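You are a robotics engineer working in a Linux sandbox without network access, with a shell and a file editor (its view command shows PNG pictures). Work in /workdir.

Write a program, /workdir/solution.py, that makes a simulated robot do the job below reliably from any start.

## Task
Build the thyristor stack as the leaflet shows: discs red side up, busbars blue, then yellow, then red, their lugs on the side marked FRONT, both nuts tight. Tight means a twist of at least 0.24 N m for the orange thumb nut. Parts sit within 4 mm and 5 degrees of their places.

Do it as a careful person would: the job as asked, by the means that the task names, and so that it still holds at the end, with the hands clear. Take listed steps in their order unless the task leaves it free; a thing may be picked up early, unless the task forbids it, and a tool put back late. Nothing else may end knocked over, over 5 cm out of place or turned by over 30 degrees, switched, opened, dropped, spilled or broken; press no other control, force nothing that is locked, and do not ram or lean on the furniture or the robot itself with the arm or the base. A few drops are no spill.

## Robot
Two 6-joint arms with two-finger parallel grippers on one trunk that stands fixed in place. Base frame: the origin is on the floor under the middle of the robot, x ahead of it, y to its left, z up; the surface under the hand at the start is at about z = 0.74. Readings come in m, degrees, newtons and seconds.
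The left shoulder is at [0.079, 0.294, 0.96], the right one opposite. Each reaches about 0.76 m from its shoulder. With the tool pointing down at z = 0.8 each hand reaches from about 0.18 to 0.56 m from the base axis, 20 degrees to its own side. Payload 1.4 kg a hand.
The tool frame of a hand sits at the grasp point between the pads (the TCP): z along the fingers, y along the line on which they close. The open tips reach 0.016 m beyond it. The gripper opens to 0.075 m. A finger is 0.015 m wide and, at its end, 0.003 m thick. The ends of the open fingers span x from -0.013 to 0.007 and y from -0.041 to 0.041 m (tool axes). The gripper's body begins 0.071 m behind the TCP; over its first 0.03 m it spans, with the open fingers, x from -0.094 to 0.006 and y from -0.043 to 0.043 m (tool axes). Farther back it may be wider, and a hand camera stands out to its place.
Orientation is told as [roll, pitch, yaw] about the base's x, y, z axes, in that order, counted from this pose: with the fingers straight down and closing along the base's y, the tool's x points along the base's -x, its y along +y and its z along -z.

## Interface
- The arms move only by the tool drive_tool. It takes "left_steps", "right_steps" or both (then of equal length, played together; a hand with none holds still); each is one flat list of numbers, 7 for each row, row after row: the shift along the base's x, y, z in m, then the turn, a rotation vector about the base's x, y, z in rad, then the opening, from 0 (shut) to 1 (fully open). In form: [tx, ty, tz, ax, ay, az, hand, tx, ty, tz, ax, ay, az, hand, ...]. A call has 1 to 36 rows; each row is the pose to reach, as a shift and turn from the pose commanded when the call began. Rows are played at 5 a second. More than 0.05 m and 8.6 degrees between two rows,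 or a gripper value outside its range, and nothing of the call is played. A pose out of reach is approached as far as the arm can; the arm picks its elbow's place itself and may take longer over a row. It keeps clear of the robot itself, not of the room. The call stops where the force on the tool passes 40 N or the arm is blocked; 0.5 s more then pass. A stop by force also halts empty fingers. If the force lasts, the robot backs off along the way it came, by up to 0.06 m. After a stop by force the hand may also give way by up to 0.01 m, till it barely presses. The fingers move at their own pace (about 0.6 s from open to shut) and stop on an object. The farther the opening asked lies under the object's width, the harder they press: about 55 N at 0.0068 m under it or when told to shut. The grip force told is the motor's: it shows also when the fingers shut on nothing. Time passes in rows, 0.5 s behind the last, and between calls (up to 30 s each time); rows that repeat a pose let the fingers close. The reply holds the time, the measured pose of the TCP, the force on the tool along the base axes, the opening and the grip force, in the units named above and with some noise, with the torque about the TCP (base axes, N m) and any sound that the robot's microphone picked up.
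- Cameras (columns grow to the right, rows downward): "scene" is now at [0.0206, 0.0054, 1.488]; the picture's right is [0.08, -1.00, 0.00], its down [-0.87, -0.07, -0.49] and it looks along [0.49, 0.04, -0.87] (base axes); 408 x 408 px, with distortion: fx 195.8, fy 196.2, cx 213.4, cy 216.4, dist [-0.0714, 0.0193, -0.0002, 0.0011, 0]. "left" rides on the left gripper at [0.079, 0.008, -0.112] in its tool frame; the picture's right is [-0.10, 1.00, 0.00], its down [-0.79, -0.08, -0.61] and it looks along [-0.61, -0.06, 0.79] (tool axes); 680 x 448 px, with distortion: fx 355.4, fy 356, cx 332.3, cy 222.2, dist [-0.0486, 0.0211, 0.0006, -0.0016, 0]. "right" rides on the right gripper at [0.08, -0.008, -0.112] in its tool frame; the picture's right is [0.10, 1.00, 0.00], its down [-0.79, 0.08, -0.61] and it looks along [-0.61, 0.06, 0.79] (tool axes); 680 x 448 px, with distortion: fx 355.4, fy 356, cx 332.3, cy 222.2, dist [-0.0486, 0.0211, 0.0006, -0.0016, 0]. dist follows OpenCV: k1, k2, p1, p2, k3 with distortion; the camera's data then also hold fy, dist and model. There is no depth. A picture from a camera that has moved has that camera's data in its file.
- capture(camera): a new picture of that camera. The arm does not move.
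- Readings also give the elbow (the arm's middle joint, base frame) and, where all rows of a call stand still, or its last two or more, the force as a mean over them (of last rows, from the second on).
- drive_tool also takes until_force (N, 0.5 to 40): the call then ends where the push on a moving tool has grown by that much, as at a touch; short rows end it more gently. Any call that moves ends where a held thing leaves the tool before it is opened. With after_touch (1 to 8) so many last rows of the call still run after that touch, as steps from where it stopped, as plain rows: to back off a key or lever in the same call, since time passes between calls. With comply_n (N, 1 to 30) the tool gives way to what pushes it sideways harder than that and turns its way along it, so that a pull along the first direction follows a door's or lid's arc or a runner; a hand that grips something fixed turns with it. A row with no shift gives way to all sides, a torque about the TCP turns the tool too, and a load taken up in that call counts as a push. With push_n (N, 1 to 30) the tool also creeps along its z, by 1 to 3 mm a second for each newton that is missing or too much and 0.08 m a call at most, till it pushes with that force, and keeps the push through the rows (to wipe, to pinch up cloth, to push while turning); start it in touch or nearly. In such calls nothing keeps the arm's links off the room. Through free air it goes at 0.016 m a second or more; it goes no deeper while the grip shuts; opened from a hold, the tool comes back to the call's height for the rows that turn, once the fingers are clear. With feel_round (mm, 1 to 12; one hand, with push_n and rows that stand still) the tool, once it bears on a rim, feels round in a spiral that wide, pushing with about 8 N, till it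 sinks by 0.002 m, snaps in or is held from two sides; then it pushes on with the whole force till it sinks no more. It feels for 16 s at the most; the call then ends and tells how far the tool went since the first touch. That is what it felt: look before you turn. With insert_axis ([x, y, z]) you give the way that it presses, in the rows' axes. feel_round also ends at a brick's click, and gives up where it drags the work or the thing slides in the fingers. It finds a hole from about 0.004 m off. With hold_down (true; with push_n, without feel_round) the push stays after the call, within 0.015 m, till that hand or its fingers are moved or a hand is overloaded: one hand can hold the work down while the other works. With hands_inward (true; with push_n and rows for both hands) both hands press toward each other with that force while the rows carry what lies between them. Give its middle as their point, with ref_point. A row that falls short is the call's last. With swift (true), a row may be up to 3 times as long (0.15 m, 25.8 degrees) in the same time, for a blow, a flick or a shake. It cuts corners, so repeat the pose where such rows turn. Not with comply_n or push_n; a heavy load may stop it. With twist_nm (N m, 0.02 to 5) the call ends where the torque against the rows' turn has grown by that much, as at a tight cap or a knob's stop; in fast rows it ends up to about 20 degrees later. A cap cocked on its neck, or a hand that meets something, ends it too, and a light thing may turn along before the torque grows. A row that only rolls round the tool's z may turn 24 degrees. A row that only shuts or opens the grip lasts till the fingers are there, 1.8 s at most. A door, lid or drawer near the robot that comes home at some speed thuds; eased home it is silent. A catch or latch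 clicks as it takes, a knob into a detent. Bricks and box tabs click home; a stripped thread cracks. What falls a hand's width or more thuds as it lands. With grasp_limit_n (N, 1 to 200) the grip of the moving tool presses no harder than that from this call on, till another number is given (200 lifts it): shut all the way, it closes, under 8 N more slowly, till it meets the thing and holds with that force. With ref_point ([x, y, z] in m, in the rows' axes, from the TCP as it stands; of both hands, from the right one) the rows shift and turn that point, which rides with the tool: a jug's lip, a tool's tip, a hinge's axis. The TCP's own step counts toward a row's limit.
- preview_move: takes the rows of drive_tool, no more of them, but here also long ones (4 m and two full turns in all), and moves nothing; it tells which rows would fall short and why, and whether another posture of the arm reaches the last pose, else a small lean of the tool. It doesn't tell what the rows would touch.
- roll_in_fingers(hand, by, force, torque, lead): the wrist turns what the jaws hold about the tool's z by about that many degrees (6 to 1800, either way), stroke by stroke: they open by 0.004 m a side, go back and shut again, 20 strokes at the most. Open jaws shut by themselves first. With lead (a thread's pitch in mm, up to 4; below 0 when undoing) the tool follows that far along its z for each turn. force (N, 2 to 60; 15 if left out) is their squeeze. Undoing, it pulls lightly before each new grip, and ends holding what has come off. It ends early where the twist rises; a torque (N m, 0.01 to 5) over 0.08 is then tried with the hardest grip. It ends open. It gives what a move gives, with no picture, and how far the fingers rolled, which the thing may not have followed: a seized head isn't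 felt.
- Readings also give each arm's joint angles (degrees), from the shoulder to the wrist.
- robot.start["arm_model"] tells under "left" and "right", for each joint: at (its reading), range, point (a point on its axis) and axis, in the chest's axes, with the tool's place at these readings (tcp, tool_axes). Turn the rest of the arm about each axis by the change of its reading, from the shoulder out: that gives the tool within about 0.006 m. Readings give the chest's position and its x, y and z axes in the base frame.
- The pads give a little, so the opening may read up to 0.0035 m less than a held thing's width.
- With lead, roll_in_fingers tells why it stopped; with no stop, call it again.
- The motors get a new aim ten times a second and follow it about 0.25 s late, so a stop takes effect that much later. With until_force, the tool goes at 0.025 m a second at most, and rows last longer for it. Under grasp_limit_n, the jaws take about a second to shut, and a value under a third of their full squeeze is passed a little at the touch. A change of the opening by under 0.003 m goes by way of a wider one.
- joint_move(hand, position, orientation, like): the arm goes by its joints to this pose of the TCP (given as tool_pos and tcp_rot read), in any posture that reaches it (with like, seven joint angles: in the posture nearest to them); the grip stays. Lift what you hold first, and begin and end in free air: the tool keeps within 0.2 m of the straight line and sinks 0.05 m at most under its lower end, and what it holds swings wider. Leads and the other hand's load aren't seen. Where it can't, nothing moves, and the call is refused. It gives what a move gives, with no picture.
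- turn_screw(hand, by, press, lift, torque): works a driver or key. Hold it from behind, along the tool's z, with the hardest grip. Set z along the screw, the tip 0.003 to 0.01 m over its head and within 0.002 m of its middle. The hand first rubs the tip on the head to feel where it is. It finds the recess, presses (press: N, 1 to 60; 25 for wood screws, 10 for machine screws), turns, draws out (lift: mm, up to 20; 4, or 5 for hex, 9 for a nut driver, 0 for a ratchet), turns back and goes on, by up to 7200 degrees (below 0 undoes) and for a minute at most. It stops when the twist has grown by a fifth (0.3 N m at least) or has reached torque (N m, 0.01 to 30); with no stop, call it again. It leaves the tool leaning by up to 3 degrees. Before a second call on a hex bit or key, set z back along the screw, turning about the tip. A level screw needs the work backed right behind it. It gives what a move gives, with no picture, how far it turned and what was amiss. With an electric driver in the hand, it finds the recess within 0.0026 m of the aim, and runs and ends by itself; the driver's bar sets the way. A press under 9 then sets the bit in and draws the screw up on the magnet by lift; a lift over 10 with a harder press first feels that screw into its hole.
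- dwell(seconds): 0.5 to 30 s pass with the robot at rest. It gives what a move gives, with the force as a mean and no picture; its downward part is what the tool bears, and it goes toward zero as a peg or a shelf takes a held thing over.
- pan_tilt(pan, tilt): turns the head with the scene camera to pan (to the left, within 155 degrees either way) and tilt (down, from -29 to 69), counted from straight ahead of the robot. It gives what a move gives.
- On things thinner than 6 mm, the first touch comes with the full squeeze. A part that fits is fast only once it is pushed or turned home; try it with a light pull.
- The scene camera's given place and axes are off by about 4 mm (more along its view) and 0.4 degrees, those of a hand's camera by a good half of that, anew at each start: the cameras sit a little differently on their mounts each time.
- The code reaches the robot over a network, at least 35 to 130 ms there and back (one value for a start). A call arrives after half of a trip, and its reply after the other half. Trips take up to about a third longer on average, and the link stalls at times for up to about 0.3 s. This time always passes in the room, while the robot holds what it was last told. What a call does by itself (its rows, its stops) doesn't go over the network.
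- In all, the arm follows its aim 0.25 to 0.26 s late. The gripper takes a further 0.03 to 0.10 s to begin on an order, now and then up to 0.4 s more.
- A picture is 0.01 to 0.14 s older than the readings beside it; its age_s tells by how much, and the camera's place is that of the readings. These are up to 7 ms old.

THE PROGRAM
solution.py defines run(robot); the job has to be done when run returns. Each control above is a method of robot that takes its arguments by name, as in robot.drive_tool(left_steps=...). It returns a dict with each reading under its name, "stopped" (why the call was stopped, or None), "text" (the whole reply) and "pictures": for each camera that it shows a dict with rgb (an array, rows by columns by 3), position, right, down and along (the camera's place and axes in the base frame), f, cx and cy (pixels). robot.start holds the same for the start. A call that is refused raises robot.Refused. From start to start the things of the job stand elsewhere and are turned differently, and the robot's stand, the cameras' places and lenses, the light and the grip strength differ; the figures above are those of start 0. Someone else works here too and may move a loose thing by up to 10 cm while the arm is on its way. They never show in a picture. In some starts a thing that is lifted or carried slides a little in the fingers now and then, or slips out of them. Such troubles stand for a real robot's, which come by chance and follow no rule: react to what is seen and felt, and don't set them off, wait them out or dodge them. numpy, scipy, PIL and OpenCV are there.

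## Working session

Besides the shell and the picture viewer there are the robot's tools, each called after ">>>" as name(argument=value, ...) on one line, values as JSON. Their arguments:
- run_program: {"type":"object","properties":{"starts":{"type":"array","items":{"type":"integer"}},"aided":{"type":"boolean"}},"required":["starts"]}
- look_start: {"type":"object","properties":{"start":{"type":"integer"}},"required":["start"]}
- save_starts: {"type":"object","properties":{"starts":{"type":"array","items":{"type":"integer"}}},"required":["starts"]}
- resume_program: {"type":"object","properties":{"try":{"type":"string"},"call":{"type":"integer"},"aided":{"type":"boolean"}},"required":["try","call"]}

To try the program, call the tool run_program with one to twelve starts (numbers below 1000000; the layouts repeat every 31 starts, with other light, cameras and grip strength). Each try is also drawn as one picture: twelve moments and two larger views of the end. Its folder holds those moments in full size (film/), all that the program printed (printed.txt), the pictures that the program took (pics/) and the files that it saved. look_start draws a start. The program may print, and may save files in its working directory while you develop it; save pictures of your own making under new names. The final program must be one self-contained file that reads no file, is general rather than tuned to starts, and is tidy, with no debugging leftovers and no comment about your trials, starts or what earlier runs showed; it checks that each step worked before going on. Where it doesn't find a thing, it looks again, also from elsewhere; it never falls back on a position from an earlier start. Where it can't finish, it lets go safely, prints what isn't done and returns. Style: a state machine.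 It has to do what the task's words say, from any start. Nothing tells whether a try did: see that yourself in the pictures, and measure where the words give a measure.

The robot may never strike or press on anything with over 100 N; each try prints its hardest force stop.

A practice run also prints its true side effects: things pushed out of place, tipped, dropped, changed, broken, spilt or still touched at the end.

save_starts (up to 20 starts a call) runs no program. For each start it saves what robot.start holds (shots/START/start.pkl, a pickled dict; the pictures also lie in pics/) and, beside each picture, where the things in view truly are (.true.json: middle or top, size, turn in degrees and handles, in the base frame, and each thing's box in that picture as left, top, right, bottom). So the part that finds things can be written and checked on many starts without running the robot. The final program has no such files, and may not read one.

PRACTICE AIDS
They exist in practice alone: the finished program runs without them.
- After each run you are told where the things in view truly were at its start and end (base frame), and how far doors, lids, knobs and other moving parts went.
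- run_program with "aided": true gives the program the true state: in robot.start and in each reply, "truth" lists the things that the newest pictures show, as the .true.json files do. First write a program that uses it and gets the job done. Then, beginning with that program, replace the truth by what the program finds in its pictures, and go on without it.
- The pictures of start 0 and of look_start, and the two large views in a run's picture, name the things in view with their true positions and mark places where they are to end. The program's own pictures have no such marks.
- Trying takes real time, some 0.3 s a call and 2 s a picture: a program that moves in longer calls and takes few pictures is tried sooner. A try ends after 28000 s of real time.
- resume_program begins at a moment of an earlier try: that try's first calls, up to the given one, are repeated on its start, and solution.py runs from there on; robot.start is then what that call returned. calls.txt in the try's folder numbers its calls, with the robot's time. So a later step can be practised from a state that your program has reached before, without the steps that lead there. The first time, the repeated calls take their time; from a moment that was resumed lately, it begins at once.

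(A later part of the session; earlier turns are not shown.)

```bash
cd /workdir; cat dev/x_nut.py; ls runs; grep -l -i "crack\|strip" runs/*/printed.txt runs/*/log.txt runs/*/calls.txt 2>/dev/null; grep -n "twist_nm" runs/*/calls.txt | sed 's/.*twist_nm/twist_nm/' | cut -c1-20 | sort | uniq -c
```

```text
def show(job,arm,tag):
    r=job.robot.last;s=arm.side
    lag=step_between(arm.aimed(),arm.hand.world())*U
    log(job,tag,'lag',lag,'F',r[s+'_ft_force'],'T',r[s+'_ft_torque'],'op %.1f'%(arm.opening*1e3),'t %.1f'%r['time'])
def tnut(job,arm):
    job.eyes.look(arm);F=job.stack[0].world()
    for t in job.robot.truth:
        if 'nut' in t['name'] and t['centre'][2]>.8: print('   TRUE',{k:v for k,v in t.items() if k not in('box','name','size')},'est',(inv(F)@job.move.thing.world())[:3,3]*1e3)
def thread(self):
    (base,level,lift),arm,thing=self.seat(),self.move.arm,self.move.thing
    place=lambda h:shift(z=h)@base.world()@level
    turns=self.planner.stroke(arm,thing,place(0),inv(thing.T));print('stroke',len(turns)*4)
    tool=lambda h,k=0:place(h)@turns[k]@inv(thing.T)
    for h in(12*MM,6*MM):
        self.eyes.look(arm.partner);self.eyes.look(arm)
        arm.settle(tool(h),.7*MM,carry(thing.T,HOLES*.3))
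    arm.follow([tool(-1*MM)],.1);show(self,arm,'down')
    arm.exert(-1.*EZ);show(self,arm,'pressed');tnut(self,arm.partner)
    self.wiggle(arm,place(-1*MM)@turns[0],1.5*MM);show(self,arm,'wiggled')
    J=lambda h,ks:arm.hand.joints(place(h)@turns[ks]@G)[0]
    G=inv(thing.T);ks=np.r_[np.arange(1,len(turns),2),len(turns)-1]
    print(arm.play(J(-1*MM,ks),twist_nm=.45));show(self,arm,'turned');tnut(self,arm.partner)
    arm.exert(2.*EZ);show(self,arm,'pulled');print(self.robot.last['text'])
    if (arm.hand.world()@thing.T)[2,3]>place(5*MM)[2,3]: print('NOT ENGAGED');return None
    arm.exert(0*EZ)
    arm.held=None;arm.hand.load=0
    self.belief.put(thing,level@shift(z=-1*MM),spread(.3,2,.3,0),base)
    for n in range(12):
        h=thing.T[2,3]-ROD_TOP;back=np.r_[ks[-1],ks[-1],ks[::-1],0,0,0]
        arm.play(J(h,back),[40*MM]*(len(back)-1)+[0]);show(self,arm,'back')
        st=arm.play(J(h,ks),twist_nm=.45);show(self,arm,'turn')
        if n%3==2 or st: self.belief.loosen(thing,spread(0,1,0,0));tnut(self,arm.partner)
        if st: break
    arm.fingers(40*MM);arm.follow([self.planner.way_out(arm,arm.aimed(),40*MM)],.3)
    return None
Job.thread=thread
def experiment(job,state):
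    LEAFLET[0]=NUT
    return state
002_start1
004_start0
005_start0
006_start0
007_start0
007_start21
009_start0
010_start0
011_start0
012_start0
012_start22
013_start22
014_start0
015_start0
016_start0
016_start22
017_start0
017_start22
018_start0
018_start22
019_start3
019_start8
020_start18
020_start20
020_start6
020_start9
021_start2
021_start4
021_start5
021_start6
022_start10
022_start11
022_start12
022_start13
```

```bash
cd /workdir; sed -n '/^#4[0-9] /,/^#78 /p' runs/022_start12/log.txt | cut -c1-220; tail -5 runs/022_start12/calls.txt | cut -c1-300
```

```text
#40 LOWER 103s 
#43  look r 0.87 seen 5 innov 3.6   inhand [ 0.33 -0.98 -2.18 -0.22 -0.33 -0.23]
#44  look l 0.68 seen 7 innov 1.1   inhand [ 0.33 -0.97 -2.18 -0.23 -0.33 -0.23]
#44  both insu n 2 r0.80/30/2 l0.74/42/2 moved 2.1 true-est [ 1.16  3.27 -0.64] tilt 1  inhand [ 0.05 -1.31 -2.12 -0.34 -0.16 -0.18]
#46  look r 0.85 seen 5 innov 0.4   inhand [ 0.05 -1.33 -2.12 -0.34 -0.15 -0.19]
#47  look l 0.66 seen 7 innov 0.4   inhand [ 0.04 -1.35 -2.12 -0.34 -0.15 -0.19]
#47  both insu n 2 r0.79/29/0 l0.69/42/1 moved 0.6 true-est [1.39 3.69 0.27] tilt 0  inhand [-0.08 -1.62 -2.17 -0.7  -0.03 -0.17]
#52 CHECK 124s 
#53  look r 0.84 seen 6 innov 0.2 insu!0.18/55/6  LOST insulator
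#54  look l 0.82 seen 7 innov 1.7  
#54  both insu n 2 r0.81/52/0 l0.76/63/0 moved 1.0 true-est [ 2.29  3.99 -0.27] tilt 0  seat [ 0.33  0.77  0.54  0.48 -0.13 -0.  ]
#54 CHOOSE 129s 
#54 SEARCH 129s 
#57  look l 0.92 seen 10 innov 0.6 insu!0.24/45/0 | insu 0.91/64/1 true-est [ 2.12  4.03 -0.21] tilt 0
#57  room mat [-264.6  -251.35] [279.54 744.05] leaflet [-18.92 298.27  -0.2 ] -17 lost ['insulator'] owed 308 odd 5
#57 SEARCH 138s 
#59  found insulator  true-est [ 48.43 -65.88 -17.46] tilt 0
#59  look l 0.89 seen 12 innov 1.6  | insu 0.89/62/0 true-est [ 2.15  4.12 -0.21] tilt 0
#59  room mat [-265.12 -251.41] [279.42 744.2 ] leaflet [-18.91 298.01  -0.19] -18 lost [] owed 270 odd 6
#59 SEARCH 142s 
#59 CHOOSE 142s 
#59 EXAMINE 142s 
#63  look r 0.22>0.77 seen 6 innov 1.2 insu!0.46/41/17 | insu 0.83/29/1 true-est [ 2.29  4.02 -0.19] tilt 0 LOST insulator
#63 TROUBLE the insulator is not seen clearly
#63 RECOVER 153s 
#67 CHOOSE 159s 
#67 SEARCH 159s 
#69  look r 0.89 seen 7 innov 0.4  | insu 0.80/44/0 true-est [ 2.3   4.05 -0.21] tilt 0
#69  room mat [-264.36 -251.11] [279.18 743.96] leaflet [-18.23 297.29  -0.2 ] -18 lost ['insulator'] owed 353 odd 12
#69 SEARCH 164s 
#74  look r 0.24>0.72 seen 9 innov 2.1  | insu 0.78/50/3 true-est [ 2.57  3.82 -0.22] tilt 0
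#74  room mat [-264.66 -251.3 ] [279.32 744.02] leaflet [-18.19 296.79  -0.24] -18 lost ['insulator'] owed 302 odd 13
#74 SEARCH 172s 
#77  found insulator  true-est [-0.02  3.17  0.03] tilt 0
#77  look l 0.87 seen 10 innov 1.0  | insu 0.87/61/1 true-est [ 2.44  4.03 -0.25] tilt 0
#77  room mat [-264.86 -251.09] [278.79 744.06] leaflet [-18.25 296.79  -0.26] -18 lost [] owed 224 odd 4
#77 SEARCH 181s 
#77 CHOOSE 181s 
#77 FETCH 181s blue busbar right cost 4.8 lean 28 at [-22. -48.  12.] w4 from [ 177. -154.]/47 to [ 17. -73.]/1
#81  look r 0.82 seen 6 innov 0.9  | blue 0.82/45/4 true-est [-1.34  1.78 -0.97] tilt 7
#88  look r 0.84 seen 6 innov 0.7  | blue 0.90/40/2 true-est [-2.87  0.7  -2.37] tilt 6 inhand [ 0.75  0.08  2.74  0.56  0.14 -0.24]
#88 SET_ASIDE 201s 
#95  look r 0.84 seen 10 innov 1.1  | blue 0.86/43/1 true-est [ 0.13  3.98 -0.15] tilt 0
#95 CHOOSE 216s 
#95 FETCH 216s blue busbar left cost 2.1 lean 48 at [-22. -48.   9.] w18 from [ 16. -72.]/1 to STACK tilt 0 z 34
#99  look l 0.72 seen 11 innov 0.3  | blue 0.71/51/1 true-est [0.35 3.95 0.03] tilt 0
#104 TROUBLE the blue busbar slipped out
#104 RECOVER 233s 
#104 AFTER_DROP 233s 
#105   STOP stopped in row 2 (left hand): the held thing left the tool; the commanded pose is now the measured one
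#105 CHOOSE 234s 
#105 SEARCH 234s 
#108  found blue busbar  true-est [-1.05  6.15 -2.36] tilt 0
#108  look l 0.87 seen 9 innov 1.1  | blue 0.31/48/11 true-est [-1.05  6.15 -2.36] tilt 0
#108  room mat [-265.27 -251.41] [278.52 743.8 ] leaflet [-18.38 296.83  -0.26] -18 lost [] owed 321 odd 13
#108 SEARCH 241s 
#108 CHOOSE 241s 
#108 FETCH 241s blue busbar left cost 3.4 lean 52 at [-22. -48.   9.] w18 from [ 16. -88.]/2 to STACK tilt 0 z 34
#111  look l 0.72 seen 12 innov 0.5  | blue 0.82/45/1 true-est [-0.08  4.98 -0.32] tilt 0
#113  look l 0.70 seen 11 innov 0.8  | blue 0.75/48/2 true-est [ 0.12  5.16 -0.32] tilt 0
#117  look l 0.72 seen 10 innov 0.9  | blue 0.88/40/1 true-est [ 0.79  4.36 -0.83] tilt 1 inhand [-0.05 -0.55 -2.11 -0.48 -0.29 -0.01]
#117 BRING 259s 
#119 LOWER 269s 
#125  look r 0.15>0.86 seen 8 innov 1.2   inhand [-0.05 -0.55 -2.11 -0.48 -0.29 -0.01]
#126  look l 0.77 seen 1 innov 0.2   inhand [-0.05 -0.55 -2.12 -0.48 -0.29 -0.01]
#126  both blue n 2 r0.77/39/2 l0.68/41/1 moved 1.0 true-est [ 1.64  4.25 -1.69] tilt 1  inhand [-0.05 -1.47 -2.   -0.36 -0.2   0.02]
#128  look r 0.86 seen 8 innov 0.1   inhand [-0.05 -1.48 -2.   -0.36 -0.2   0.01]
#129  look l 0.84 seen 1 innov 0.0   inhand [-0.05 -1.49 -2.   -0.36 -0.2   0.01]
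#129  both blue n 1 r0.57/49/1 l0.50/42/1 r0.94/48/6 l0.52/50/7 moved 3.7 true-est [-0.93  3.78 -3.2 ] tilt 2  inhand [ 3.42 -1.87 -2.54 -2.64 -0.85  0.23]
#137 CHECK 302s 
#143  look r 0.85 seen 7 innov 0.4  
#144  look l 0.77 seen 8 innov 0.8 insu!0.41/39/0 
#144  both blue n 2 r0.83/54/5 l0.57/53/3 r0.85/54/3 l0.45/53/7 l0.81/53/0 r0.62/55/0 moved 2.5 true-est [ 2.17  4.52 -1.17] tilt 0  seat [-1.15  1.55  1.61  0.85 -1.41  0.13]
#144 CHOOSE 311s 
#144 FETCH 311s cooling block right cost 7.8 lean 52 at [48. -0. 10.] w56 from [-185. -101.]/7 to STACK tilt 0 z 37
#149  look r 0.77 seen 3 innov 1.8  | cool 0.84/91/3 true-est [1.02 7.55 1.13] tilt 0
#157  look r 0.81 seen 4 innov 0.7  | cool 0.82/76/1 true-est [-0.18  7.05  1.58] tilt 1 inhand [ 2.03  0.17  0.68 -0.08 -0.   -0.1 ]
#157 BRING 335s 
#159 LOWER 343s 
#160  look l 0.84 seen 7 innov 0.3   inhand [ 2.03  0.17  0.68 -0.08 -0.   -0.1 ]
#161  look r 0.87 seen 4 innov 2.6   inhand [ 2.    0.17  0.7  -0.08  0.04 -0.1 ]
#161  both cool n 2 l0.75/104/6 r0.78/76/1 moved 3.1 true-est [1.39 3.74 1.18] tilt 1  inhand [-0.17  0.2   0.62 -0.05  0.16 -0.14]
#164  look l 0.86 seen 7 innov 0.1   inhand [-0.22  0.19  0.62 -0.05  0.15 -0.14]
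#165  look r 0.86 seen 4 innov 0.3   inhand [-0.19  0.22  0.62 -0.06  0.16 -0.14]
#165  both cool n 2 l0.77/104/1 r0.79/76/1 moved 0.7 true-est [1.64 3.76 1.39] tilt 0  inhand [-0.4   0.19  0.6  -0.03  0.14 -0.14]
#176 CHECK 369s 
#177  look l 0.88 seen 6 innov 0.1  
#178  look r 0.73 seen 10 innov 0.9 insu!0.34/29/0 
#178  both cool n 2 l0.94/105/0 r0.77/71/3 moved 0.7 true-est [2.27 3.98 0.84] tilt 0  seat [ 0.4  -0.58  0.35  0.53 -0.12 -0.29]
#178 CHOOSE 372s 
#178 FETCH 373s disc left cost 6.0 lean 66 at [0. 0. 8.] w50 from [  28. -197.]/45 to STACK tilt 1 z 59
#181  look l 0.70 seen 8 innov 1.4 blue!0.50/54/1 cool!0.54/28/0 | disc 0.62/64/3 true-est [-1.59  3.72  0.  ] tilt 0
#189  look l 0.75 seen 11 innov 0.3  | disc 0.78/37/1 true-est [-1.6   2.76 -0.73] tilt 1 inhand [ 0.98  0.44  1.65 -0.13  0.49 -0.07]
#189 BRING 389s 
#193 LOWER 397s 
#194  look r 0.85 seen 7 innov 1.3   inhand [ 0.97  0.43  1.66 -0.13  0.49 -0.07]
#195  look l 0.69 seen 6 innov 0.8   inhand [ 0.98  0.44  1.65 -0.13  0.49 -0.07]
#195  both disc n 2 r0.68/38/2 l0.68/38/0 r0.77/39/0 l0.68/38/2 l0.74/38/0 r0.79/38/3 moved 1.1 true-est [ 1.59  3.02 -0.88] tilt 1  inhand [ 0.11 -0.01  1.46 -0.12  0.11 -0.02]
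#200  look r 0.85 seen 7 innov 0.1   inhand [ 0.11  0.    1.47 -0.12  0.1  -0.02]
#201  look l 0.74 seen 8 innov 0.2   inhand [ 0.07 -0.02  1.46 -0.11  0.09 -0.02]
#201  both disc n 2 r0.82/38/0 l0.74/38/0 moved 0.5 true-est [1.93 2.85 0.12] tilt 1  inhand [ 0.   -0.02  1.45 -0.15  0.19 -0.  ]
#210 CHECK 418s 
#211  look r 0.84 seen 9 innov 0.2  
#212  look l 0.75 seen 6 innov 1.7  
#212  both disc n 2 r0.95/55/0 l0.57/53/1 moved 0.4 true-est [ 2.15  4.36 -0.15] tilt 0  seat [ 0.47 -0.22  0.02 -0.14 -0.07 -0.02]
#212 CHOOSE 420s 
#212 FETCH 420s yellow busbar left cost 1.7 lean 44 at [ -0. -48.   9.] w18 from [181. -38.]/-3 to STACK tilt 0 z 79
#216  look l 0.74 seen 7 innov 0.6 insu!0.47/36/1 disc!0.63/43/1 | yell 0.90/59/2 true-est [ 0.54  1.22 -0.36] tilt 0
#223  look l 0.79 seen 7 innov 1.6 insu!0.41/29/0 | yell 0.97/39/1 true-est [ 0.81  0.84 -0.24] tilt 0 inhand [-0.86 -0.7   0.   -0.51 -0.17  0.72]
#223 BRING 435s 
#225 LOWER 446s 
#226  look r 0.88 seen 11 innov 0.6   inhand [-0.86 -0.69 -0.   -0.51 -0.17  0.72]
#227  look l 0.89 seen 4 innov 1.1   inhand [-0.86 -0.7   0.   -0.51 -0.17  0.72]
#227  both yell n 2 r0.88/48/3 l0.92/38/0 moved 1.3 true-est [ 2.58  4.45 -0.46] tilt 1  inhand [-0.87 -1.44  0.08 -0.68 -0.02  0.96]
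#229  look r 0.89 seen 11 innov 0.2   inhand [-0.87 -1.41  0.07 -0.68 -0.03  0.96]
#230  look l 0.89 seen 6 innov 0.2   inhand [-0.88 -1.44  0.09 -0.68 -0.03  0.96]
#230  both yell n 2 r0.81/48/6 l0.93/40/12 moved 0.7 true-est [ 3.01  4.65 -1.72] tilt 0  inhand [-0.97 -1.63  0.48 -0.62 -0.03  1.01]
#242 CHECK 477s 
#243  look r 0.88 seen 9 innov 0.1  
#244  look l 0.82 seen 8 innov 1.1 insu!0.48/25/2 
#244  both yell n 2 r0.82/55/1 l0.81/37/1 moved 1.0 true-est [ 2.27  3.92 -0.36] tilt 0  seat [-0.36  0.51  0.73  0.21 -0.47  0.44]
#244 CHOOSE 480s 
#244 FETCH 480s cooling block right cost 5.2 lean 48 at [48.  0. 10.] w56 from [-166. -192.]/-11 to STACK tilt 0 z 82
#249  look r 0.78 seen 3 innov 0.9  | cool 0.82/95/4 true-est [-0.38  7.3   0.96] tilt 0
#254  look r 0.76 seen 3 innov 1.4  | cool 0.72/76/1 true-est [0.6  6.8  0.21] tilt 1 inhand [ 0.13 -0.07 -1.62  0.    0.01  0.17]
#254 BRING 499s 
#256 LOWER 511s 
#257  look l 0.87 seen 11 innov 1.0   inhand [ 0.13 -0.07 -1.61  0.    0.01  0.17]
#258  look r 0.83 seen 5 innov 1.0   inhand [ 0.12 -0.07 -1.62  0.    0.02  0.17]
#258  both cool n 2 l0.78/104/1 r0.74/76/2 moved 1.9 true-est [1.87 3.41 0.72] tilt 1  inhand [ 0.81  0.03 -1.69 -0.06  0.01  0.12]
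#260  look l 0.86 seen 11 innov 0.4   inhand [ 0.81  0.03 -1.7  -0.06  0.01  0.12]
#261  look r 0.84 seen 5 innov 0.1   inhand [ 0.83  0.03 -1.7  -0.07  0.01  0.12]
#261  both cool n 2 l0.81/104/2 r0.76/76/2 moved 0.7 true-est [2.17 3.08 1.02] tilt 0  inhand [ 1.07  0.09 -1.64 -0.11  0.01  0.1 ]
#272 CHECK 542s 
#273  look l 0.87 seen 8 innov 0.2  
#274  look r 0.85 seen 9 innov 0.8  
#274  both cool n 2 l0.89/104/1 r0.70/71/3 moved 0.7 true-est [2.35 3.85 0.76] tilt 0  seat [ 0.24 -0.29  0.61  1.   -0.01  0.12]
#274 CHOOSE 545s 
#274 FETCH 546s disc right cost 4.1 lean 63 at [-0.  0.  8.] w50 from [ -65. -210.]/48 to STACK tilt 1 z 104
#277  look r 0.68 seen 8 innov 1.0 cool!0.45/22/0 | disc 0.72/65/1 true-est [-1.21  5.59 -0.06] tilt 0
#285  look r 0.75 seen 9 innov 0.6  | disc 0.89/38/1 true-est [ 0.31  4.59 -1.41] tilt 1 inhand [-0.    1.5  -0.93 -0.17 -0.25  0.03]
#285 BRING 565s 
#289 LOWER 579s 
#290  look l 0.84 seen 3 innov 0.5   inhand [-0.01  1.51 -0.93 -0.17 -0.25  0.03]
#291  look r 0.73 seen 3 innov 0.5   inhand [-0.01  1.51 -0.93 -0.17 -0.25  0.03]
#291  both disc n 2 l0.76/33/10 r0.46/28/5 l0.76/33/1 r0.71/28/1 moved 2.7 true-est [ 1.99  3.4  -0.92] tilt 4  inhand [ 0.35 -1.26 -2.33  0.11 -2.27  0.12]
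#294  look l 0.85 seen 3 innov 0.1   inhand [ 0.35 -1.27 -2.33  0.11 -2.27  0.12]
#295  look r 0.72 seen 3 innov 0.5   inhand [ 0.35 -1.25 -2.33  0.11 -2.27  0.12]
#295  both disc n 2 l0.64/33/0 r0.78/27/1 l0.67/33/0 r0.70/27/1 r0.72/29/0 l0.71/35/3 moved 0.7 true-est [ 1.85  2.91 -0.92] tilt 1  inhand [ 0.36 -1.29 -2.38  0.03 -2.39  0.13]
#300 CHECK 599s 
#301  look l 0.81 seen 3 innov 0.1  
#302  look r 0.80 seen 1 innov 0.2  
#302  both disc n 1 l0.85/61/0 r0.00/0/inf moved 0.5 true-est [2.01 3.23 0.2 ] tilt 0  seat [-0.05  0.16 -0.39 -0.18  0.22  0.02]
#309  look l 0.25>0.36>0.83 seen 9 innov 3.6  
#310  look r 0.83 seen 3 innov 0.4  
#310  both disc n 2 l0.89/61/0 r0.90/60/6 moved 1.0 true-est [2.44 2.34 0.08] tilt 0  seat [ 0.07  0.45 -0.32  0.03  0.69  0.  ]
#310 CHOOSE 617s 
#310 FETCH 617s red busbar right cost 2.6 lean 40 at [ 22. -48.  13.] w4 from [188.  61.]/-3 to STACK tilt 0 z 124
#313  look r 0.77 seen 9 innov 0.7 disc!0.65/20/2 | red  0.83/60/3 true-est [ 1.55  0.36 -0.26] tilt 0
#319  look r 0.84 seen 6 innov 0.4  | red  0.88/49/0 true-est [ 1.38  0.8  -0.73] tilt 0 inhand [ 0.72  0.04  0.31  0.16 -0.2  -0.17]
#319 BRING 631s 
#320 LOWER 637s 
#326  look l 0.82 seen 10 innov 0.4   inhand [ 0.71  0.04  0.3   0.16 -0.2  -0.17]
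#327  look r 0.82 seen 5 innov 0.8   inhand [ 0.7   0.04  0.3   0.16 -0.2  -0.17]
#327  both red  n 2 l0.62/45/2 r0.92/49/3 moved 1.5 true-est [ 1.02  3.85 -1.23] tilt 0  inhand [ 0.3   0.14  0.25  0.32  0.01 -0.1 ]
#334  look l 0.84 seen 10 innov 0.3   inhand [ 0.32  0.14  0.26  0.32  0.01 -0.1 ]
#335  look r 0.78 seen 5 innov 0.4   inhand [ 0.33  0.14  0.25  0.32  0.   -0.1 ]
#335  both red  n 2 l0.63/49/3 r0.98/49/3 moved 0.4 true-est [ 1.22  3.04 -1.41] tilt 0  inhand [ 0.07  0.28  0.27  0.37 -0.13 -0.12]
#344 CHECK 677s 
#345  look l 0.82 seen 10 innov 0.2  
#346  look r 0.66 seen 5 innov 1.0  
#346  both red  n 2 l0.73/59/1 r0.67/55/5 l0.76/59/1 r0.54/54/7 r0.89/55/0 l0.61/59/18 moved 2.0 true-est [ 2.9   2.43 -1.05] tilt 0  seat [-1.25 -0.99  1.23 -0.2  -0.58 -0.2 ]
#346 CHOOSE 681s 
#346 HAUL 682s cooling block left cost 15.0 from [-147.   -4.]/8 to [-153. -104.]/-92 joints [-17.48  59.92  57.51  -2.73   1.66  -1.36]
#349  look l 0.24>0.20>0.82 seen 2 innov 12.5  | cool 0.81/58/11 true-est [3.09 5.44 0.83] tilt 0
#353  look l 0.86 seen 2 innov 3.4  | cool 0.86/103/7 true-est [3.06 5.47 0.83] tilt 0
#361  look l 0.74 seen 7 innov 1.4 disc!0.57/21/2 | cool 0.82/111/14 true-est [2.43 5.72 0.56] tilt 0
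#361 CHOOSE 714s 
#361 FETCH 715s cooling block left cost 8.7 lean 0 at [ 0. -0.  7.] w56 from [-131. -114.]/56 to [ -20. -174.]/-1
#365  look l 0.87 seen 1 innov 2.6  | cool 0.92/100/9 true-est [2.18 3.64 0.6 ] tilt 0
#373  look l 0.79 seen 1 innov 0.0  | cool 0.84/92/1 true-est [ 0.53  3.68 -0.94] tilt 0 inhand [-1.24  0.05  0.65 -0.31  0.03 -0.15]
#373 SET_ASIDE 736s 
#380  look l 0.85 seen 5 innov 1.5  | cool 0.91/101/11 true-est [-0.08  3.91  0.53] tilt 0
#380 CHOOSE 751s 
#380 FETCH 751s cooling block right cost 3.0 lean 40 at [ 0.  0. 10.] w56 from [ -21. -172.]/-1 to STACK tilt 0 z 127
#385  look r 0.81 seen 3 innov 0.1  | cool 0.90/96/0 true-est [-0.02  3.92  0.6 ] tilt 0
#390  look r 0.73 seen 3 innov 0.5  | cool 0.78/94/2 true-est [1.1  3.28 0.47] tilt 1 inhand [-0.97 -0.03 -2.45 -0.16 -0.18 -0.16]
#390 BRING 770s 
#392 LOWER 783s 
#393  look l 0.84 seen 7 innov 0.7   inhand [-0.97 -0.03 -2.45 -0.16 -0.18 -0.16]
#394  look r 0.70 seen 3 innov 0.6   inhand [-0.97 -0.03 -2.45 -0.16 -0.18 -0.16]
#394  both cool n 2 l0.71/66/1 r0.80/94/1 moved 0.8 true-est [3.49 1.88 0.96] tilt 0  inhand [-1.15 -0.01 -2.47 -0.15 -0.21 -0.17]
#402  look l 0.83 seen 7 innov 0.4   inhand [-1.16 -0.01 -2.5  -0.16 -0.22 -0.16]
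#403  look r 0.71 seen 4 innov 0.7   inhand [-1.16 -0.02 -2.52 -0.16 -0.22 -0.16]
#403  both cool n 2 l0.75/65/1 r0.80/94/2 moved 0.5 true-est [3.51 2.11 0.92] tilt 0  inhand [-1.14  0.01 -2.43 -0.18 -0.19 -0.18]
#410  wiggle 2.5 [-1.11 -0.13  3.62  0.13  0.24 -0.  ] -> [-1.22 -0.38  0.17  0.11  0.14 -0.1 ]
#415 CHECK 834s 
#416  look l 0.83 seen 6 innov 0.4  
#417  look r 0.76 seen 2 innov 0.5  
#417  both cool n 2 l0.85/97/1 r0.77/71/9 moved 1.1 true-est [2.5  2.05 0.88] tilt 0  seat [-0.84 -0.82  0.44  1.06  0.   -0.18]
#417 CHOOSE 837s 
#417 FETCH 838s insulator right cost 2.7 lean 35 at [-0.  0.  8.] w42 from [  60. -124.]/39 to STACK tilt 1 z 149
< truncated lines 203-296 >
... -0.27  1.77 -0.13  0.11 -0.03]
#638  both thum n 2 l0.81/16/0 r0.92/25/0 moved 1.5 true-est [ 2.61  1.62 -1.43] tilt 1 z 0.941 yaw -86.0  inhand [ 0.56 -0.55  1.9  -0.26 -0.05 -0.04]
#640  look l 0.77 seen 12 innov 0.1   inhand [ 0.55 -0.55  1.89 -0.26 -0.05 -0.04]
#641  look r 0.70 seen 3 innov 0.4 insu!0.50/22/1  inhand [ 0.53 -0.53  1.88 -0.26 -0.05 -0.04]
#641  both thum n 2 l0.81/16/0 r0.92/25/0 moved 0.4 true-est [ 1.97  1.38 -1.1 ] tilt 0 z 0.94 yaw -86.0  inhand [ 0.51 -0.5   1.9  -0.3  -0.04 -0.05]
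#646  wiggle 2.5 [ 0.42 -0.05  5.39  0.42  0.08 -0.04] -> [ 0.72 -0.07  2.78  0.09  0.07 -0.21]
#652  look r 0.78 seen 5 innov 1.0  | thum 0.80/40/2 true-est [ 2.26  2.56 -1.14] tilt 0 z 0.922 yaw 175.0
#653  look l 0.78 seen 14 innov 0.2  | thum 0.85/40/1 true-est [ 2.3   2.51 -1.31] tilt 0 z 0.922 yaw 175.0
#653 CHOOSE 1597s 
#653 REACH_NUT 1597s 
#656  look l 0.67 seen 6 innov 1.6  | thum 0.70/40/1 true-est [ 2.24  2.42 -1.44] tilt 0 z 0.922 yaw 175.0
#657  look r 0.77 seen 5 innov 1.1  | thum 0.85/40/5 true-est [ 2.3   1.91 -1.32] tilt 0 z 0.922 yaw 175.0
#658 RUN_DOWN 1608s 
#663  twist 10 z 182.9 gap 5.7 None lag [-0.65  0.53 -1.75  0.31  0.64  0.51] F [-3.9, -4.4, 0.0] T [-0.09, 0.03, 0.03] op 31.0/14N
#668  twist 10 z 182.6 gap 5.3 None lag [ 2.09 -0.87 -0.48  0.28 -0.2   0.19] F [-2.4, -3.3, 0.4] T [-0.12, -0.01, 0.05] op 31.3/9N
#673  twist 10 z 182.2 gap 5.0 None lag [ 1.07 -0.45 -0.09  0.02 -0.17  0.21] F [-3.4, -4.5, 0.6] T [-0.06, 0.13, 0.09] op 31.3/12N
#674  look l 0.76 seen 6 innov 0.4  | thum 0.75/12/0 true-est [ 2.36  1.84 -1.29] tilt 0 z 0.921 yaw -118.0
#674 RUN_DOWN 1677s 
#679  twist 10 z 181.9 gap 4.6 None lag [ 1.31 -0.47 -1.08  0.22  0.05  0.13] F [-2.9, -2.3, 0.0] T [-0.07, 0.04, 0.04] op 30.7/8N
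#684  twist 10 z 181.5 gap 4.3 None lag [ 1.05 -0.68 -0.68  0.27  0.35  0.18] F [-5.1, -4.2, 0.4] T [0.05, -0.05, 0.09] op 31.0/8N
#689  twist 10 z 181.2 gap 3.9 None lag [ 1.73 -1.35  0.55  0.04  0.25 -0.04] F [0.4, -0.3, -0.3] T [-0.05, -0.02, 0.03] op 31.3/12N
#690  look l 0.77 seen 6 innov 0.5  | thum 0.75/12/0 true-est [ 2.41  1.66 -1.2 ] tilt 0 z 0.92 yaw -51.0
#690 RUN_DOWN 1747s 
#694  twist 10 z 180.8 gap 3.5 None lag [ 0.82 -0.19 -0.75  0.42  0.48  0.06] F [-5.6, -4.9, -0.3] T [0.04, -0.03, 0.06] op 31.3/7N
#698  twist 10 z 180.4 gap 3.2 None lag [ 0.94 -0.51 -1.11  0.33  0.52  0.2 ] F [5.3, 4.1, 2.4] T [-0.13, 0.09, 0.01] op 30.7/8N
#703  twist 10 z 180.1 gap 2.8 None lag [ 0.   -0.41 -1.42  0.29  0.21  0.15] F [1.2, -0.2, 0.0] T [-0.07, 0.01, 0.02] op 31.3/8N
#704  look l 0.79 seen 6 innov 0.4  | thum 0.77/13/0 true-est [ 2.55  1.63 -1.12] tilt 0 z 0.919 yaw 17.0
#704 RUN_DOWN 1809s 
#708  twist 10 z 179.7 gap 2.4 None lag [ 0.69 -0.95 -0.34  0.13  0.28 -0.03] F [0.3, 0.7, 1.4] T [-0.11, 0.0, 0.0] op 31.6/7N
#712  twist 10 z 179.3 gap 2.1 None lag [ 0.6  -0.16 -2.71  0.13  0.28  0.07] F [-6.4, -4.4, -1.5] T [0.04, -0.02, 0.09] op 31.3/12N
#716  twist 10 z 179.0 gap 1.8 None lag [-0.19  0.12 -2.36  0.24  0.33  0.23] F [-2.5, -1.8, -0.6] T [-0.03, 0.06, 0.01] op 30.7/8N
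#717  look l 0.79 seen 6 innov 0.4  | thum 0.83/12/0 true-est [ 2.64  1.55 -1.1 ] tilt 0 z 0.918 yaw 84.0
#717 RUN_DOWN 1874s 
#721  twist 10 z 178.7 gap 1.4 None lag [ 0.24 -0.47 -2.16  0.17  0.23  0.33] F [-2.8, -3.0, 0.6] T [-0.08, 0.03, 0.0] op 31.0/12N
#726  twist 10 z 178.3 gap 1.1 None lag [-0.24 -0.61 -3.07  0.52  1.16  0.41] F [-0.8, -1.9, -1.4] T [-0.06, 0.07, 0.06] op 31.3/13N
#730  twist 10 z 178.0 gap 0.7 None lag [ 0.03 -0.31 -3.87  0.35  0.8   0.5 ] F [-2.9, -2.8, 0.1] T [-0.06, 0.06, 0.04] op 31.6/6N
#731  look l 0.78 seen 6 innov 0.3  | thum 0.85/13/0 true-est [ 2.72  1.55 -1.07] tilt 0 z 0.917 yaw 153.0
#731 RUN_DOWN 1936s 
#735  twist 10 z 177.6 gap 0.4 None lag [-0.12 -0.54 -2.82  0.42  0.76  0.27] F [-4.8, -4.6, -0.6] T [0.09, -0.04, 0.05] op 30.7/12N
#739  twist 10 z 177.3 gap 0.0 None lag [-0.49  0.29 -1.96  0.38  0.46  0.12] F [-6.5, -4.7, 0.9] T [0.11, -0.06, 0.07] op 31.0/12N
#743  twist 10 z 176.9 gap -0.3 None lag [ 0.08 -0.35 -1.72  0.4   0.76  0.57] F [-7.5, -4.0, 0.0] T [-0.15, 0.09, 0.04] op 31.3/12N
#744  look l 0.77 seen 6 innov 0.3  | thum 0.75/12/1 true-est [ 2.64  1.62 -1.09] tilt 0 z 0.916 yaw -139.0
#744 RUN_DOWN 2000s 
#748  twist 10 z 176.6 gap -0.6 None lag [-0.65  0.09 -3.06  0.52  1.02  0.69] F [-5.3, -3.4, -0.8] T [0.07, 0.11, 0.1] op 31.3/12N
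#752  twist 10 z 176.6 gap -0.6 None lag [-0.47 -1.01 -1.14  0.26  0.7   0.82] F [-4.8, -3.3, -0.1] T [-0.09, -0.04, 0.06] op 30.7/11N
#756  twist 10 z 176.6 gap -0.6 None lag [-1.06  0.11 -2.31  0.2   0.96  0.82] F [-4.8, -2.7, 0.6] T [-0.07, 0.02, 0.08] op 30.7/11N
#757  look l 0.74 seen 6 innov 0.1  | thum 0.62/13/1 true-est [ 2.51  1.99 -1.65] tilt 0 z 0.915 yaw -66.0
#757 TIGHTEN 2076s 
#761  twist 35 z 176.6 gap -0.6 None lag [-0.45 -0.88 -1.51 -0.12  0.14  1.38] F [0.2, 0.8, 0.3] T [-0.12, -0.28, 0.08] op 30.4/32N
#761 RUN_DOWN 2119s 
#763   STOP stopped in row 6 (right hand): the torque grew by the amount asked; the commanded pose is now the measured one
#765  twist 10 z 176.6 gap -0.6 33.9 lag [0. 0. 0. 0. 0. 0.] F [-0.4, -1.2, 0.2] T [0.14, 0.08, 0.02] op 30.7/12N
#765 TIGHTEN 2135s 
#767   STOP stopped in row 9 (right hand): the torque grew by the amount asked; the commanded pose is now the measured one
#769  twist 35 z 176.6 gap -0.6 3.0 lag [0. 0. 0. 0. 0. 0.] F [0.0, -0.3, 0.7] T [0.11, 0.21, -0.03] op 30.2/32N
#769 LEAVE_NUT 2152s 
#771  look r 0.72 seen 5 innov 1.0  | thum 0.88/40/3 true-est [ 0.99  0.74 -2.65] tilt 0 z 0.915 yaw -121.0
#772  look l 0.74 seen 6 innov 0.0  | thum 0.88/40/11 true-est [ 1.24  0.94 -1.84] tilt 0 z 0.915 yaw -121.0
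#772 CHOOSE 2157s 
#772 REACH_NUT 2157s 
#775  look r 0.73 seen 8 innov 1.3  | thum 0.90/31/4 true-est [ 1.81  2.58 -0.99] tilt 0 z 0.917 yaw -37.0
#778  look l 0.70 seen 3 innov 1.6  | thum 0.85/40/20 true-est [ 2.28  3.05 -1.15] tilt 0 z 0.917 yaw -37.0
#779 RUN_DOWN 2171s 
#784  twist 10 z 177.7 gap 0.6 None lag [ 3.26  2.48  5.61 -0.19 -0.56  0.67] F [-8.9, 2.8, -0.5] T [-0.01, -0.03, 0.14] op 30.7/8N
#788  twist 10 z 177.3 gap 0.3 None lag [ 5.42  0.06  7.85 -0.35 -1.17  0.93] F [-5.9, 0.2, -2.6] T [-0.08, -0.02, 0.18] op 30.7/9N
#790   STOP stopped in row 14 (left hand): the torque grew by the amount asked; the commanded pose is now the measured one
#792  twist 10 z 177.0 gap -0.1 90.8 lag [0. 0. 0. 0. 0. 0.] F [5.5, -1.1, 2.2] T [0.06, 0.04, -0.07] op 30.7/11N
#792 TIGHTEN 2251s 
#798  twist 35 z 176.9 gap -0.1 None lag [-0.49  0.77 -2.45  0.62  0.    1.55] F [2.0, -1.3, 0.8] T [0.07, 0.02, 0.15] op 30.2/32N
#798 RUN_DOWN 2296s 
#801   STOP stopped in row 4 (left hand): the torque grew by the amount asked; the commanded pose is now the measured one
#803  twist 10 z 176.9 gap -0.2 17.5 lag [0. 0. 0. 0. 0. 0.] F [-2.3, 2.9, -1.5] T [0.03, -0.02, -0.08] op 31.0/10N
#803 TIGHTEN 2309s 
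#808  twist 35 z 176.8 gap -0.3 None lag [ 2.14  1.49  1.32 -0.25 -0.84  1.5 ] F [0.4, -1.4, 1.6] T [0.01, 0.06, 0.23] op 31.0/32N
#808 RUN_DOWN 2356s 
#810   STOP stopped in row 3 (left hand): the torque grew by the amount asked; the commanded pose is now the measured one
#812  twist 10 z 176.7 gap -0.4 16.9 lag [0. 0. 0. 0. 0. 0.] F [-0.8, 2.5, -0.8] T [0.1, -0.08, -0.04] op 30.7/10N
#812 TIGHTEN 2368s 
#817  twist 35 z 176.6 gap -0.5 None lag [ 1.58  1.24  1.48 -0.16 -0.47  1.81] F [0.8, -0.2, 2.0] T [-0.17, -0.01, 0.24] op 31.0/31N
#817 RUN_DOWN 2414s 
#819   STOP stopped in row 4 (left hand): the torque grew by the amount asked; the commanded pose is now the measured one
#821  twist 10 z 176.5 gap -0.5 17.7 lag [0. 0. 0. 0. 0. 0.] F [-2.3, 0.6, -1.0] T [0.09, -0.07, 0.0] op 31.3/10N
#821 TIGHTEN 2426s 
#825  twist 35 z 176.5 gap -0.6 None lag [ 2.14  1.64  2.05 -0.21 -0.36  1.84] F [1.9, -0.2, -0.6] T [-0.04, -0.02, 0.17] op 30.7/32N
#825 RUN_DOWN 2465s 
#827   STOP stopped in row 3 (left hand): the torque grew by the amount asked; the commanded pose is now the measured one
#829  twist 10 z 176.5 gap -0.6 10.9 lag [0. 0. 0. 0. 0. 0.] F [-3.1, 4.1, -0.8] T [0.12, -0.01, -0.04] op 30.7/11N
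#829 TIGHTEN 2475s 
#834  twist 35 z 176.5 gap -0.6 None lag [ 0.11  1.7  -0.77 -0.02  0.02  1.71] F [1.7, -0.7, 0.9] T [-0.23, 0.1, 0.22] op 30.2/31N
#834 RUN_DOWN 2525s 
#836   STOP stopped in row 3 (left hand): the torque grew by the amount asked; the commanded pose is now the measured one
#838  twist 10 z 176.5 gap -0.6 4.4 lag [0. 0. 0. 0. 0. 0.] F [-1.9, 3.6, 0.1] T [0.02, 0.01, -0.09] op 31.3/11N
#838 TIGHTEN 2533s 
#843  twist 35 z 176.5 gap -0.6 None lag [ 1.58  1.84 -0.91 -0.36 -0.42  1.69] F [2.0, -1.3, 2.7] T [-0.23, 0.19, 0.27] op 30.2/33N
#843 RUN_DOWN 2581s 
#845   STOP stopped in row 2 (left hand): the torque grew by the amount asked; the commanded pose is now the measured one
#847  twist 10 z 176.5 gap -0.6 1.4 lag [0. 0. 0. 0. 0. 0.] F [-2.9, 2.7, -3.4] T [-0.14, -0.05, 0.0] op 31.0/12N
#847 TIGHTEN 2591s 
#850   STOP stopped in row 9 (left hand): the torque grew by the amount asked; the commanded pose is now the measured one
#852  twist 35 z 176.5 gap -0.6 4.2 lag [0. 0. 0. 0. 0. 0.] F [-0.6, -0.9, 0.0] T [0.22, 0.01, 0.19] op 30.4/30N
#852 LEAVE_NUT 2610s 
#854  look l 0.73 seen 5 innov 0.7  | thum 0.95/40/5 true-est [ 1.46  3.39 -2.08] tilt 0 z 0.915 yaw -118.0
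#855  look r 0.77 seen 9 innov 0.8  | thum 0.97/30/0 true-est [ 2.09  3.19 -1.98] tilt 0 z 0.915 yaw -118.0
#855 CHOOSE 2614s 
#855 REACH_NUT 2614s 
#858  look l 0.56 seen 8 innov 1.3  | thum 0.90/40/10 true-est [ 2.    2.94 -1.7 ] tilt 0 z 0.915 yaw -120.0
#864  look r 0.80 seen 5 innov 0.7  | thum 0.93/40/1 true-est [ 2.29  2.91 -1.75] tilt 0 z 0.915 yaw -120.0
#865 TIGHTEN 2629s 
#868   STOP stopped in row 15 (right hand): the torque grew by the amount asked; the commanded pose is now the measured one
#870  twist 35 z 176.9 gap -0.2 8.8 lag [0. 0. 0. 0. 0. 0.] F [0.5, 0.0, 0.7] T [0.04, 0.25, 0.09] op 30.2/30N
#872   STOP stopped in row 13 (right hand): the torque grew by the amount asked; the commanded pose is now the measured one
#874  twist 35 z 176.9 gap -0.2 8.0 lag [0. 0. 0. 0. 0. 0.] F [1.1, -0.4, 1.1] T [-0.07, 0.13, 0.17] op 30.2/31N
#876   STOP stopped in row 13 (right hand): the torque grew by the amount asked; the commanded pose is now the measured one
#878  twist 35 z 176.8 gap -0.2 7.8 lag [0. 0. 0. 0. 0. 0.] F [2.2, -0.3, 0.4] T [0.0, 0.26, 0.1] op 30.2/32N
#878 RUN_DOWN 2696s 
#880   STOP stopped in row 3 (right hand): the torque grew by the amount asked; the commanded pose is now the measured one
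#882  twist 10 z 176.8 gap -0.3 13.2 lag [0. 0. 0. 0. 0. 0.] F [-1.0, -1.2, 1.0] T [0.09, 0.16, -0.03] op 31.0/10N
#882 TIGHTEN 2706s 
#884   STOP stopped in row 24 (right hand): the torque grew by the amount asked; the commanded pose is now the measured one
#886  twist 35 z 176.7 gap -0.3 14.6 lag [0. 0. 0. 0. 0. 0.] F [-1.0, -1.2, 0.3] T [0.15, 0.29, 0.05] op 30.7/32N
#888   STOP stopped in row 14 (right hand): the torque grew by the amount asked; the commanded pose is now the measured one
#890  twist 35 z 176.7 gap -0.4 8.7 lag [0. 0. 0. 0. 0. 0.] F [0.5, 0.3, -0.4] T [0.01, 0.17, 0.02] op 30.2/29N
#893   STOP stopped in row 14 (right hand): the torque grew by the amount asked; the commanded pose is now the measured one
#895  twist 35 z 176.7 gap -0.4 9.0 lag [0. 0. 0. 0. 0. 0.] F [-0.1, -0.1, 0.3] T [0.0, 0.28, 0.1] op 30.2/30N
#895 RUN_DOWN 2777s 
#897   STOP stopped in row 3 (right hand): the torque grew by the amount asked; the commanded pose is now the measured one
#899  twist 10 z 176.6 gap -0.4 14.1 lag [0. 0. 0. 0. 0. 0.] F [-2.0, -0.9, -0.6] T [0.09, 0.12, -0.06] op 31.0/11N
#899 TIGHTEN 2787s 
#901   STOP stopped in row 13 (right hand): the torque grew by the amount asked; the commanded pose is now the measured one
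#903  twist 35 z 176.6 gap -0.5 8.6 lag [0. 0. 0. 0. 0. 0.] F [1.1, 0.7, 0.0] T [0.03, 0.22, 0.11] op 30.2/32N
#905   STOP stopped in row 18 (right hand): the torque grew by the amount asked; the commanded pose is now the measured one
#907  twist 35 z 176.6 gap -0.5 10.7 lag [0. 0. 0. 0. 0. 0.] F [-3.1, -1.6, -0.2] T [0.11, 0.15, -0.03] op 30.4/30N
#909   STOP stopped in row 13 (right hand): the torque grew by the amount asked; the commanded pose is now the measured one
#911  twist 35 z 176.5 gap -0.5 8.4 lag [0. 0. 0. 0. 0. 0.] F [1.5, -0.5, -0.6] T [0.04, 0.25, 0.12] op 30.4/30N
#911 RUN_DOWN 2847s 
#913   STOP stopped in row 3 (right hand): the torque grew by the amount asked; the commanded pose is now the measured one
#915  twist 10 z 176.5 gap -0.6 13.7 lag [0. 0. 0. 0. 0. 0.] F [-2.8, -0.7, 0.2] T [0.11, 0.01, -0.04] op 31.0/9N
#915 TIGHTEN 2857s 
#917   STOP stopped in row 13 (right hand): the torque grew by the amount asked; the commanded pose is now the measured one
#919  twist 35 z 176.5 gap -0.6 7.9 lag [0. 0. 0. 0. 0. 0.] F [2.1, 0.8, 0.7] T [-0.02, 0.4, 0.18] op 30.2/32N
#921   STOP stopped in row 17 (right hand): the torque grew by the amount asked; the commanded pose is now the measured one
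#923  twist 35 z 176.5 gap -0.6 10.0 lag [0. 0. 0. 0. 0. 0.] F [0.5, -0.7, -0.5] T [0.06, 0.28, 0.04] op 30.2/29N
#925   STOP stopped in row 15 (right hand): the torque grew by the amount asked; the commanded pose is now the measured one
#927  twist 35 z 176.5 gap -0.6 9.3 lag [0. 0. 0. 0. 0. 0.] F [-2.7, -0.8, -0.2] T [0.02, -0.17, -0.11] op 30.2/29N
#927 RUN_DOWN 2923s 
#930   STOP stopped in row 3 (right hand): the torque grew by the amount asked; the commanded pose is now the measured one
#932  twist 10 z 176.5 gap -0.6 14.5 lag [0. 0. 0. 0. 0. 0.] F [-1.3, -1.2, 0.3] T [0.03, 0.1, -0.01] op 31.0/10N
#932 TIGHTEN 2933s 
#934   STOP stopped in row 3 (right hand): the torque grew by the amount asked; the commanded pose is now the measured one
#936  twist 35 z 176.5 gap -0.6 0.5 lag [0. 0. 0. 0. 0. 0.] F [-2.6, -1.4, -1.6] T [0.03, -0.04, -0.06] op 30.7/33N
#936 LEAVE_NUT 2941s 
#938  look r 0.70 seen 7 innov 1.1  | thum 0.90/40/1 true-est [ 2.51  1.48 -1.84] tilt 0 z 0.915 yaw -123.0
#939  look l 0.76 seen 10 innov 0.4  | thum 0.95/40/1 true-est [ 2.61  1.63 -1.8 ] tilt 0 z 0.915 yaw -123.0
#939 CHOOSE 2945s 
#939 REACH_NUT 2945s 
#942  look r 0.79 seen 5 innov 0.3  | thum 0.71/28/1 true-est [ 2.5   3.19 -2.06] tilt 0 z 0.915 yaw -119.0
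#945  look l 0.73 seen 2 innov 1.0 thum!0.56/25/2 | thum 0.95/40/2 true-est [ 2.24  3.06 -1.94] tilt 0 z 0.915 yaw -119.0
#946 TIGHTEN 2956s 
#949   STOP stopped in row 3 (left hand): the torque grew by the amount asked; the commanded pose is now the measured one
#951  twist 35 z 176.8 gap -0.2 0.3 lag [0. 0. 0. 0. 0. 0.] F [0.2, 0.0, 1.2] T [0.19, 0.08, 0.09] op 30.2/32N
#951 LEAVE_NUT 2964s 
#955  look l 0.71 seen 5 innov 1.2  | thum 0.95/40/2 true-est [ 1.89  3.39 -2.23] tilt 0 z 0.915 yaw -119.0
#956  look r 0.82 seen 5 innov 0.1  | thum 0.91/33/1 true-est [ 2.03  3.38 -2.13] tilt 0 z 0.915 yaw -119.0
#956 CHOOSE 2970s 
#956 FINISH 2970s 
954 1606.4 s dwell
955 1606.5 s capture
956 1606.7 s capture
957 1610.5 s drive_tool
958 1614.1 s drive_tool
```

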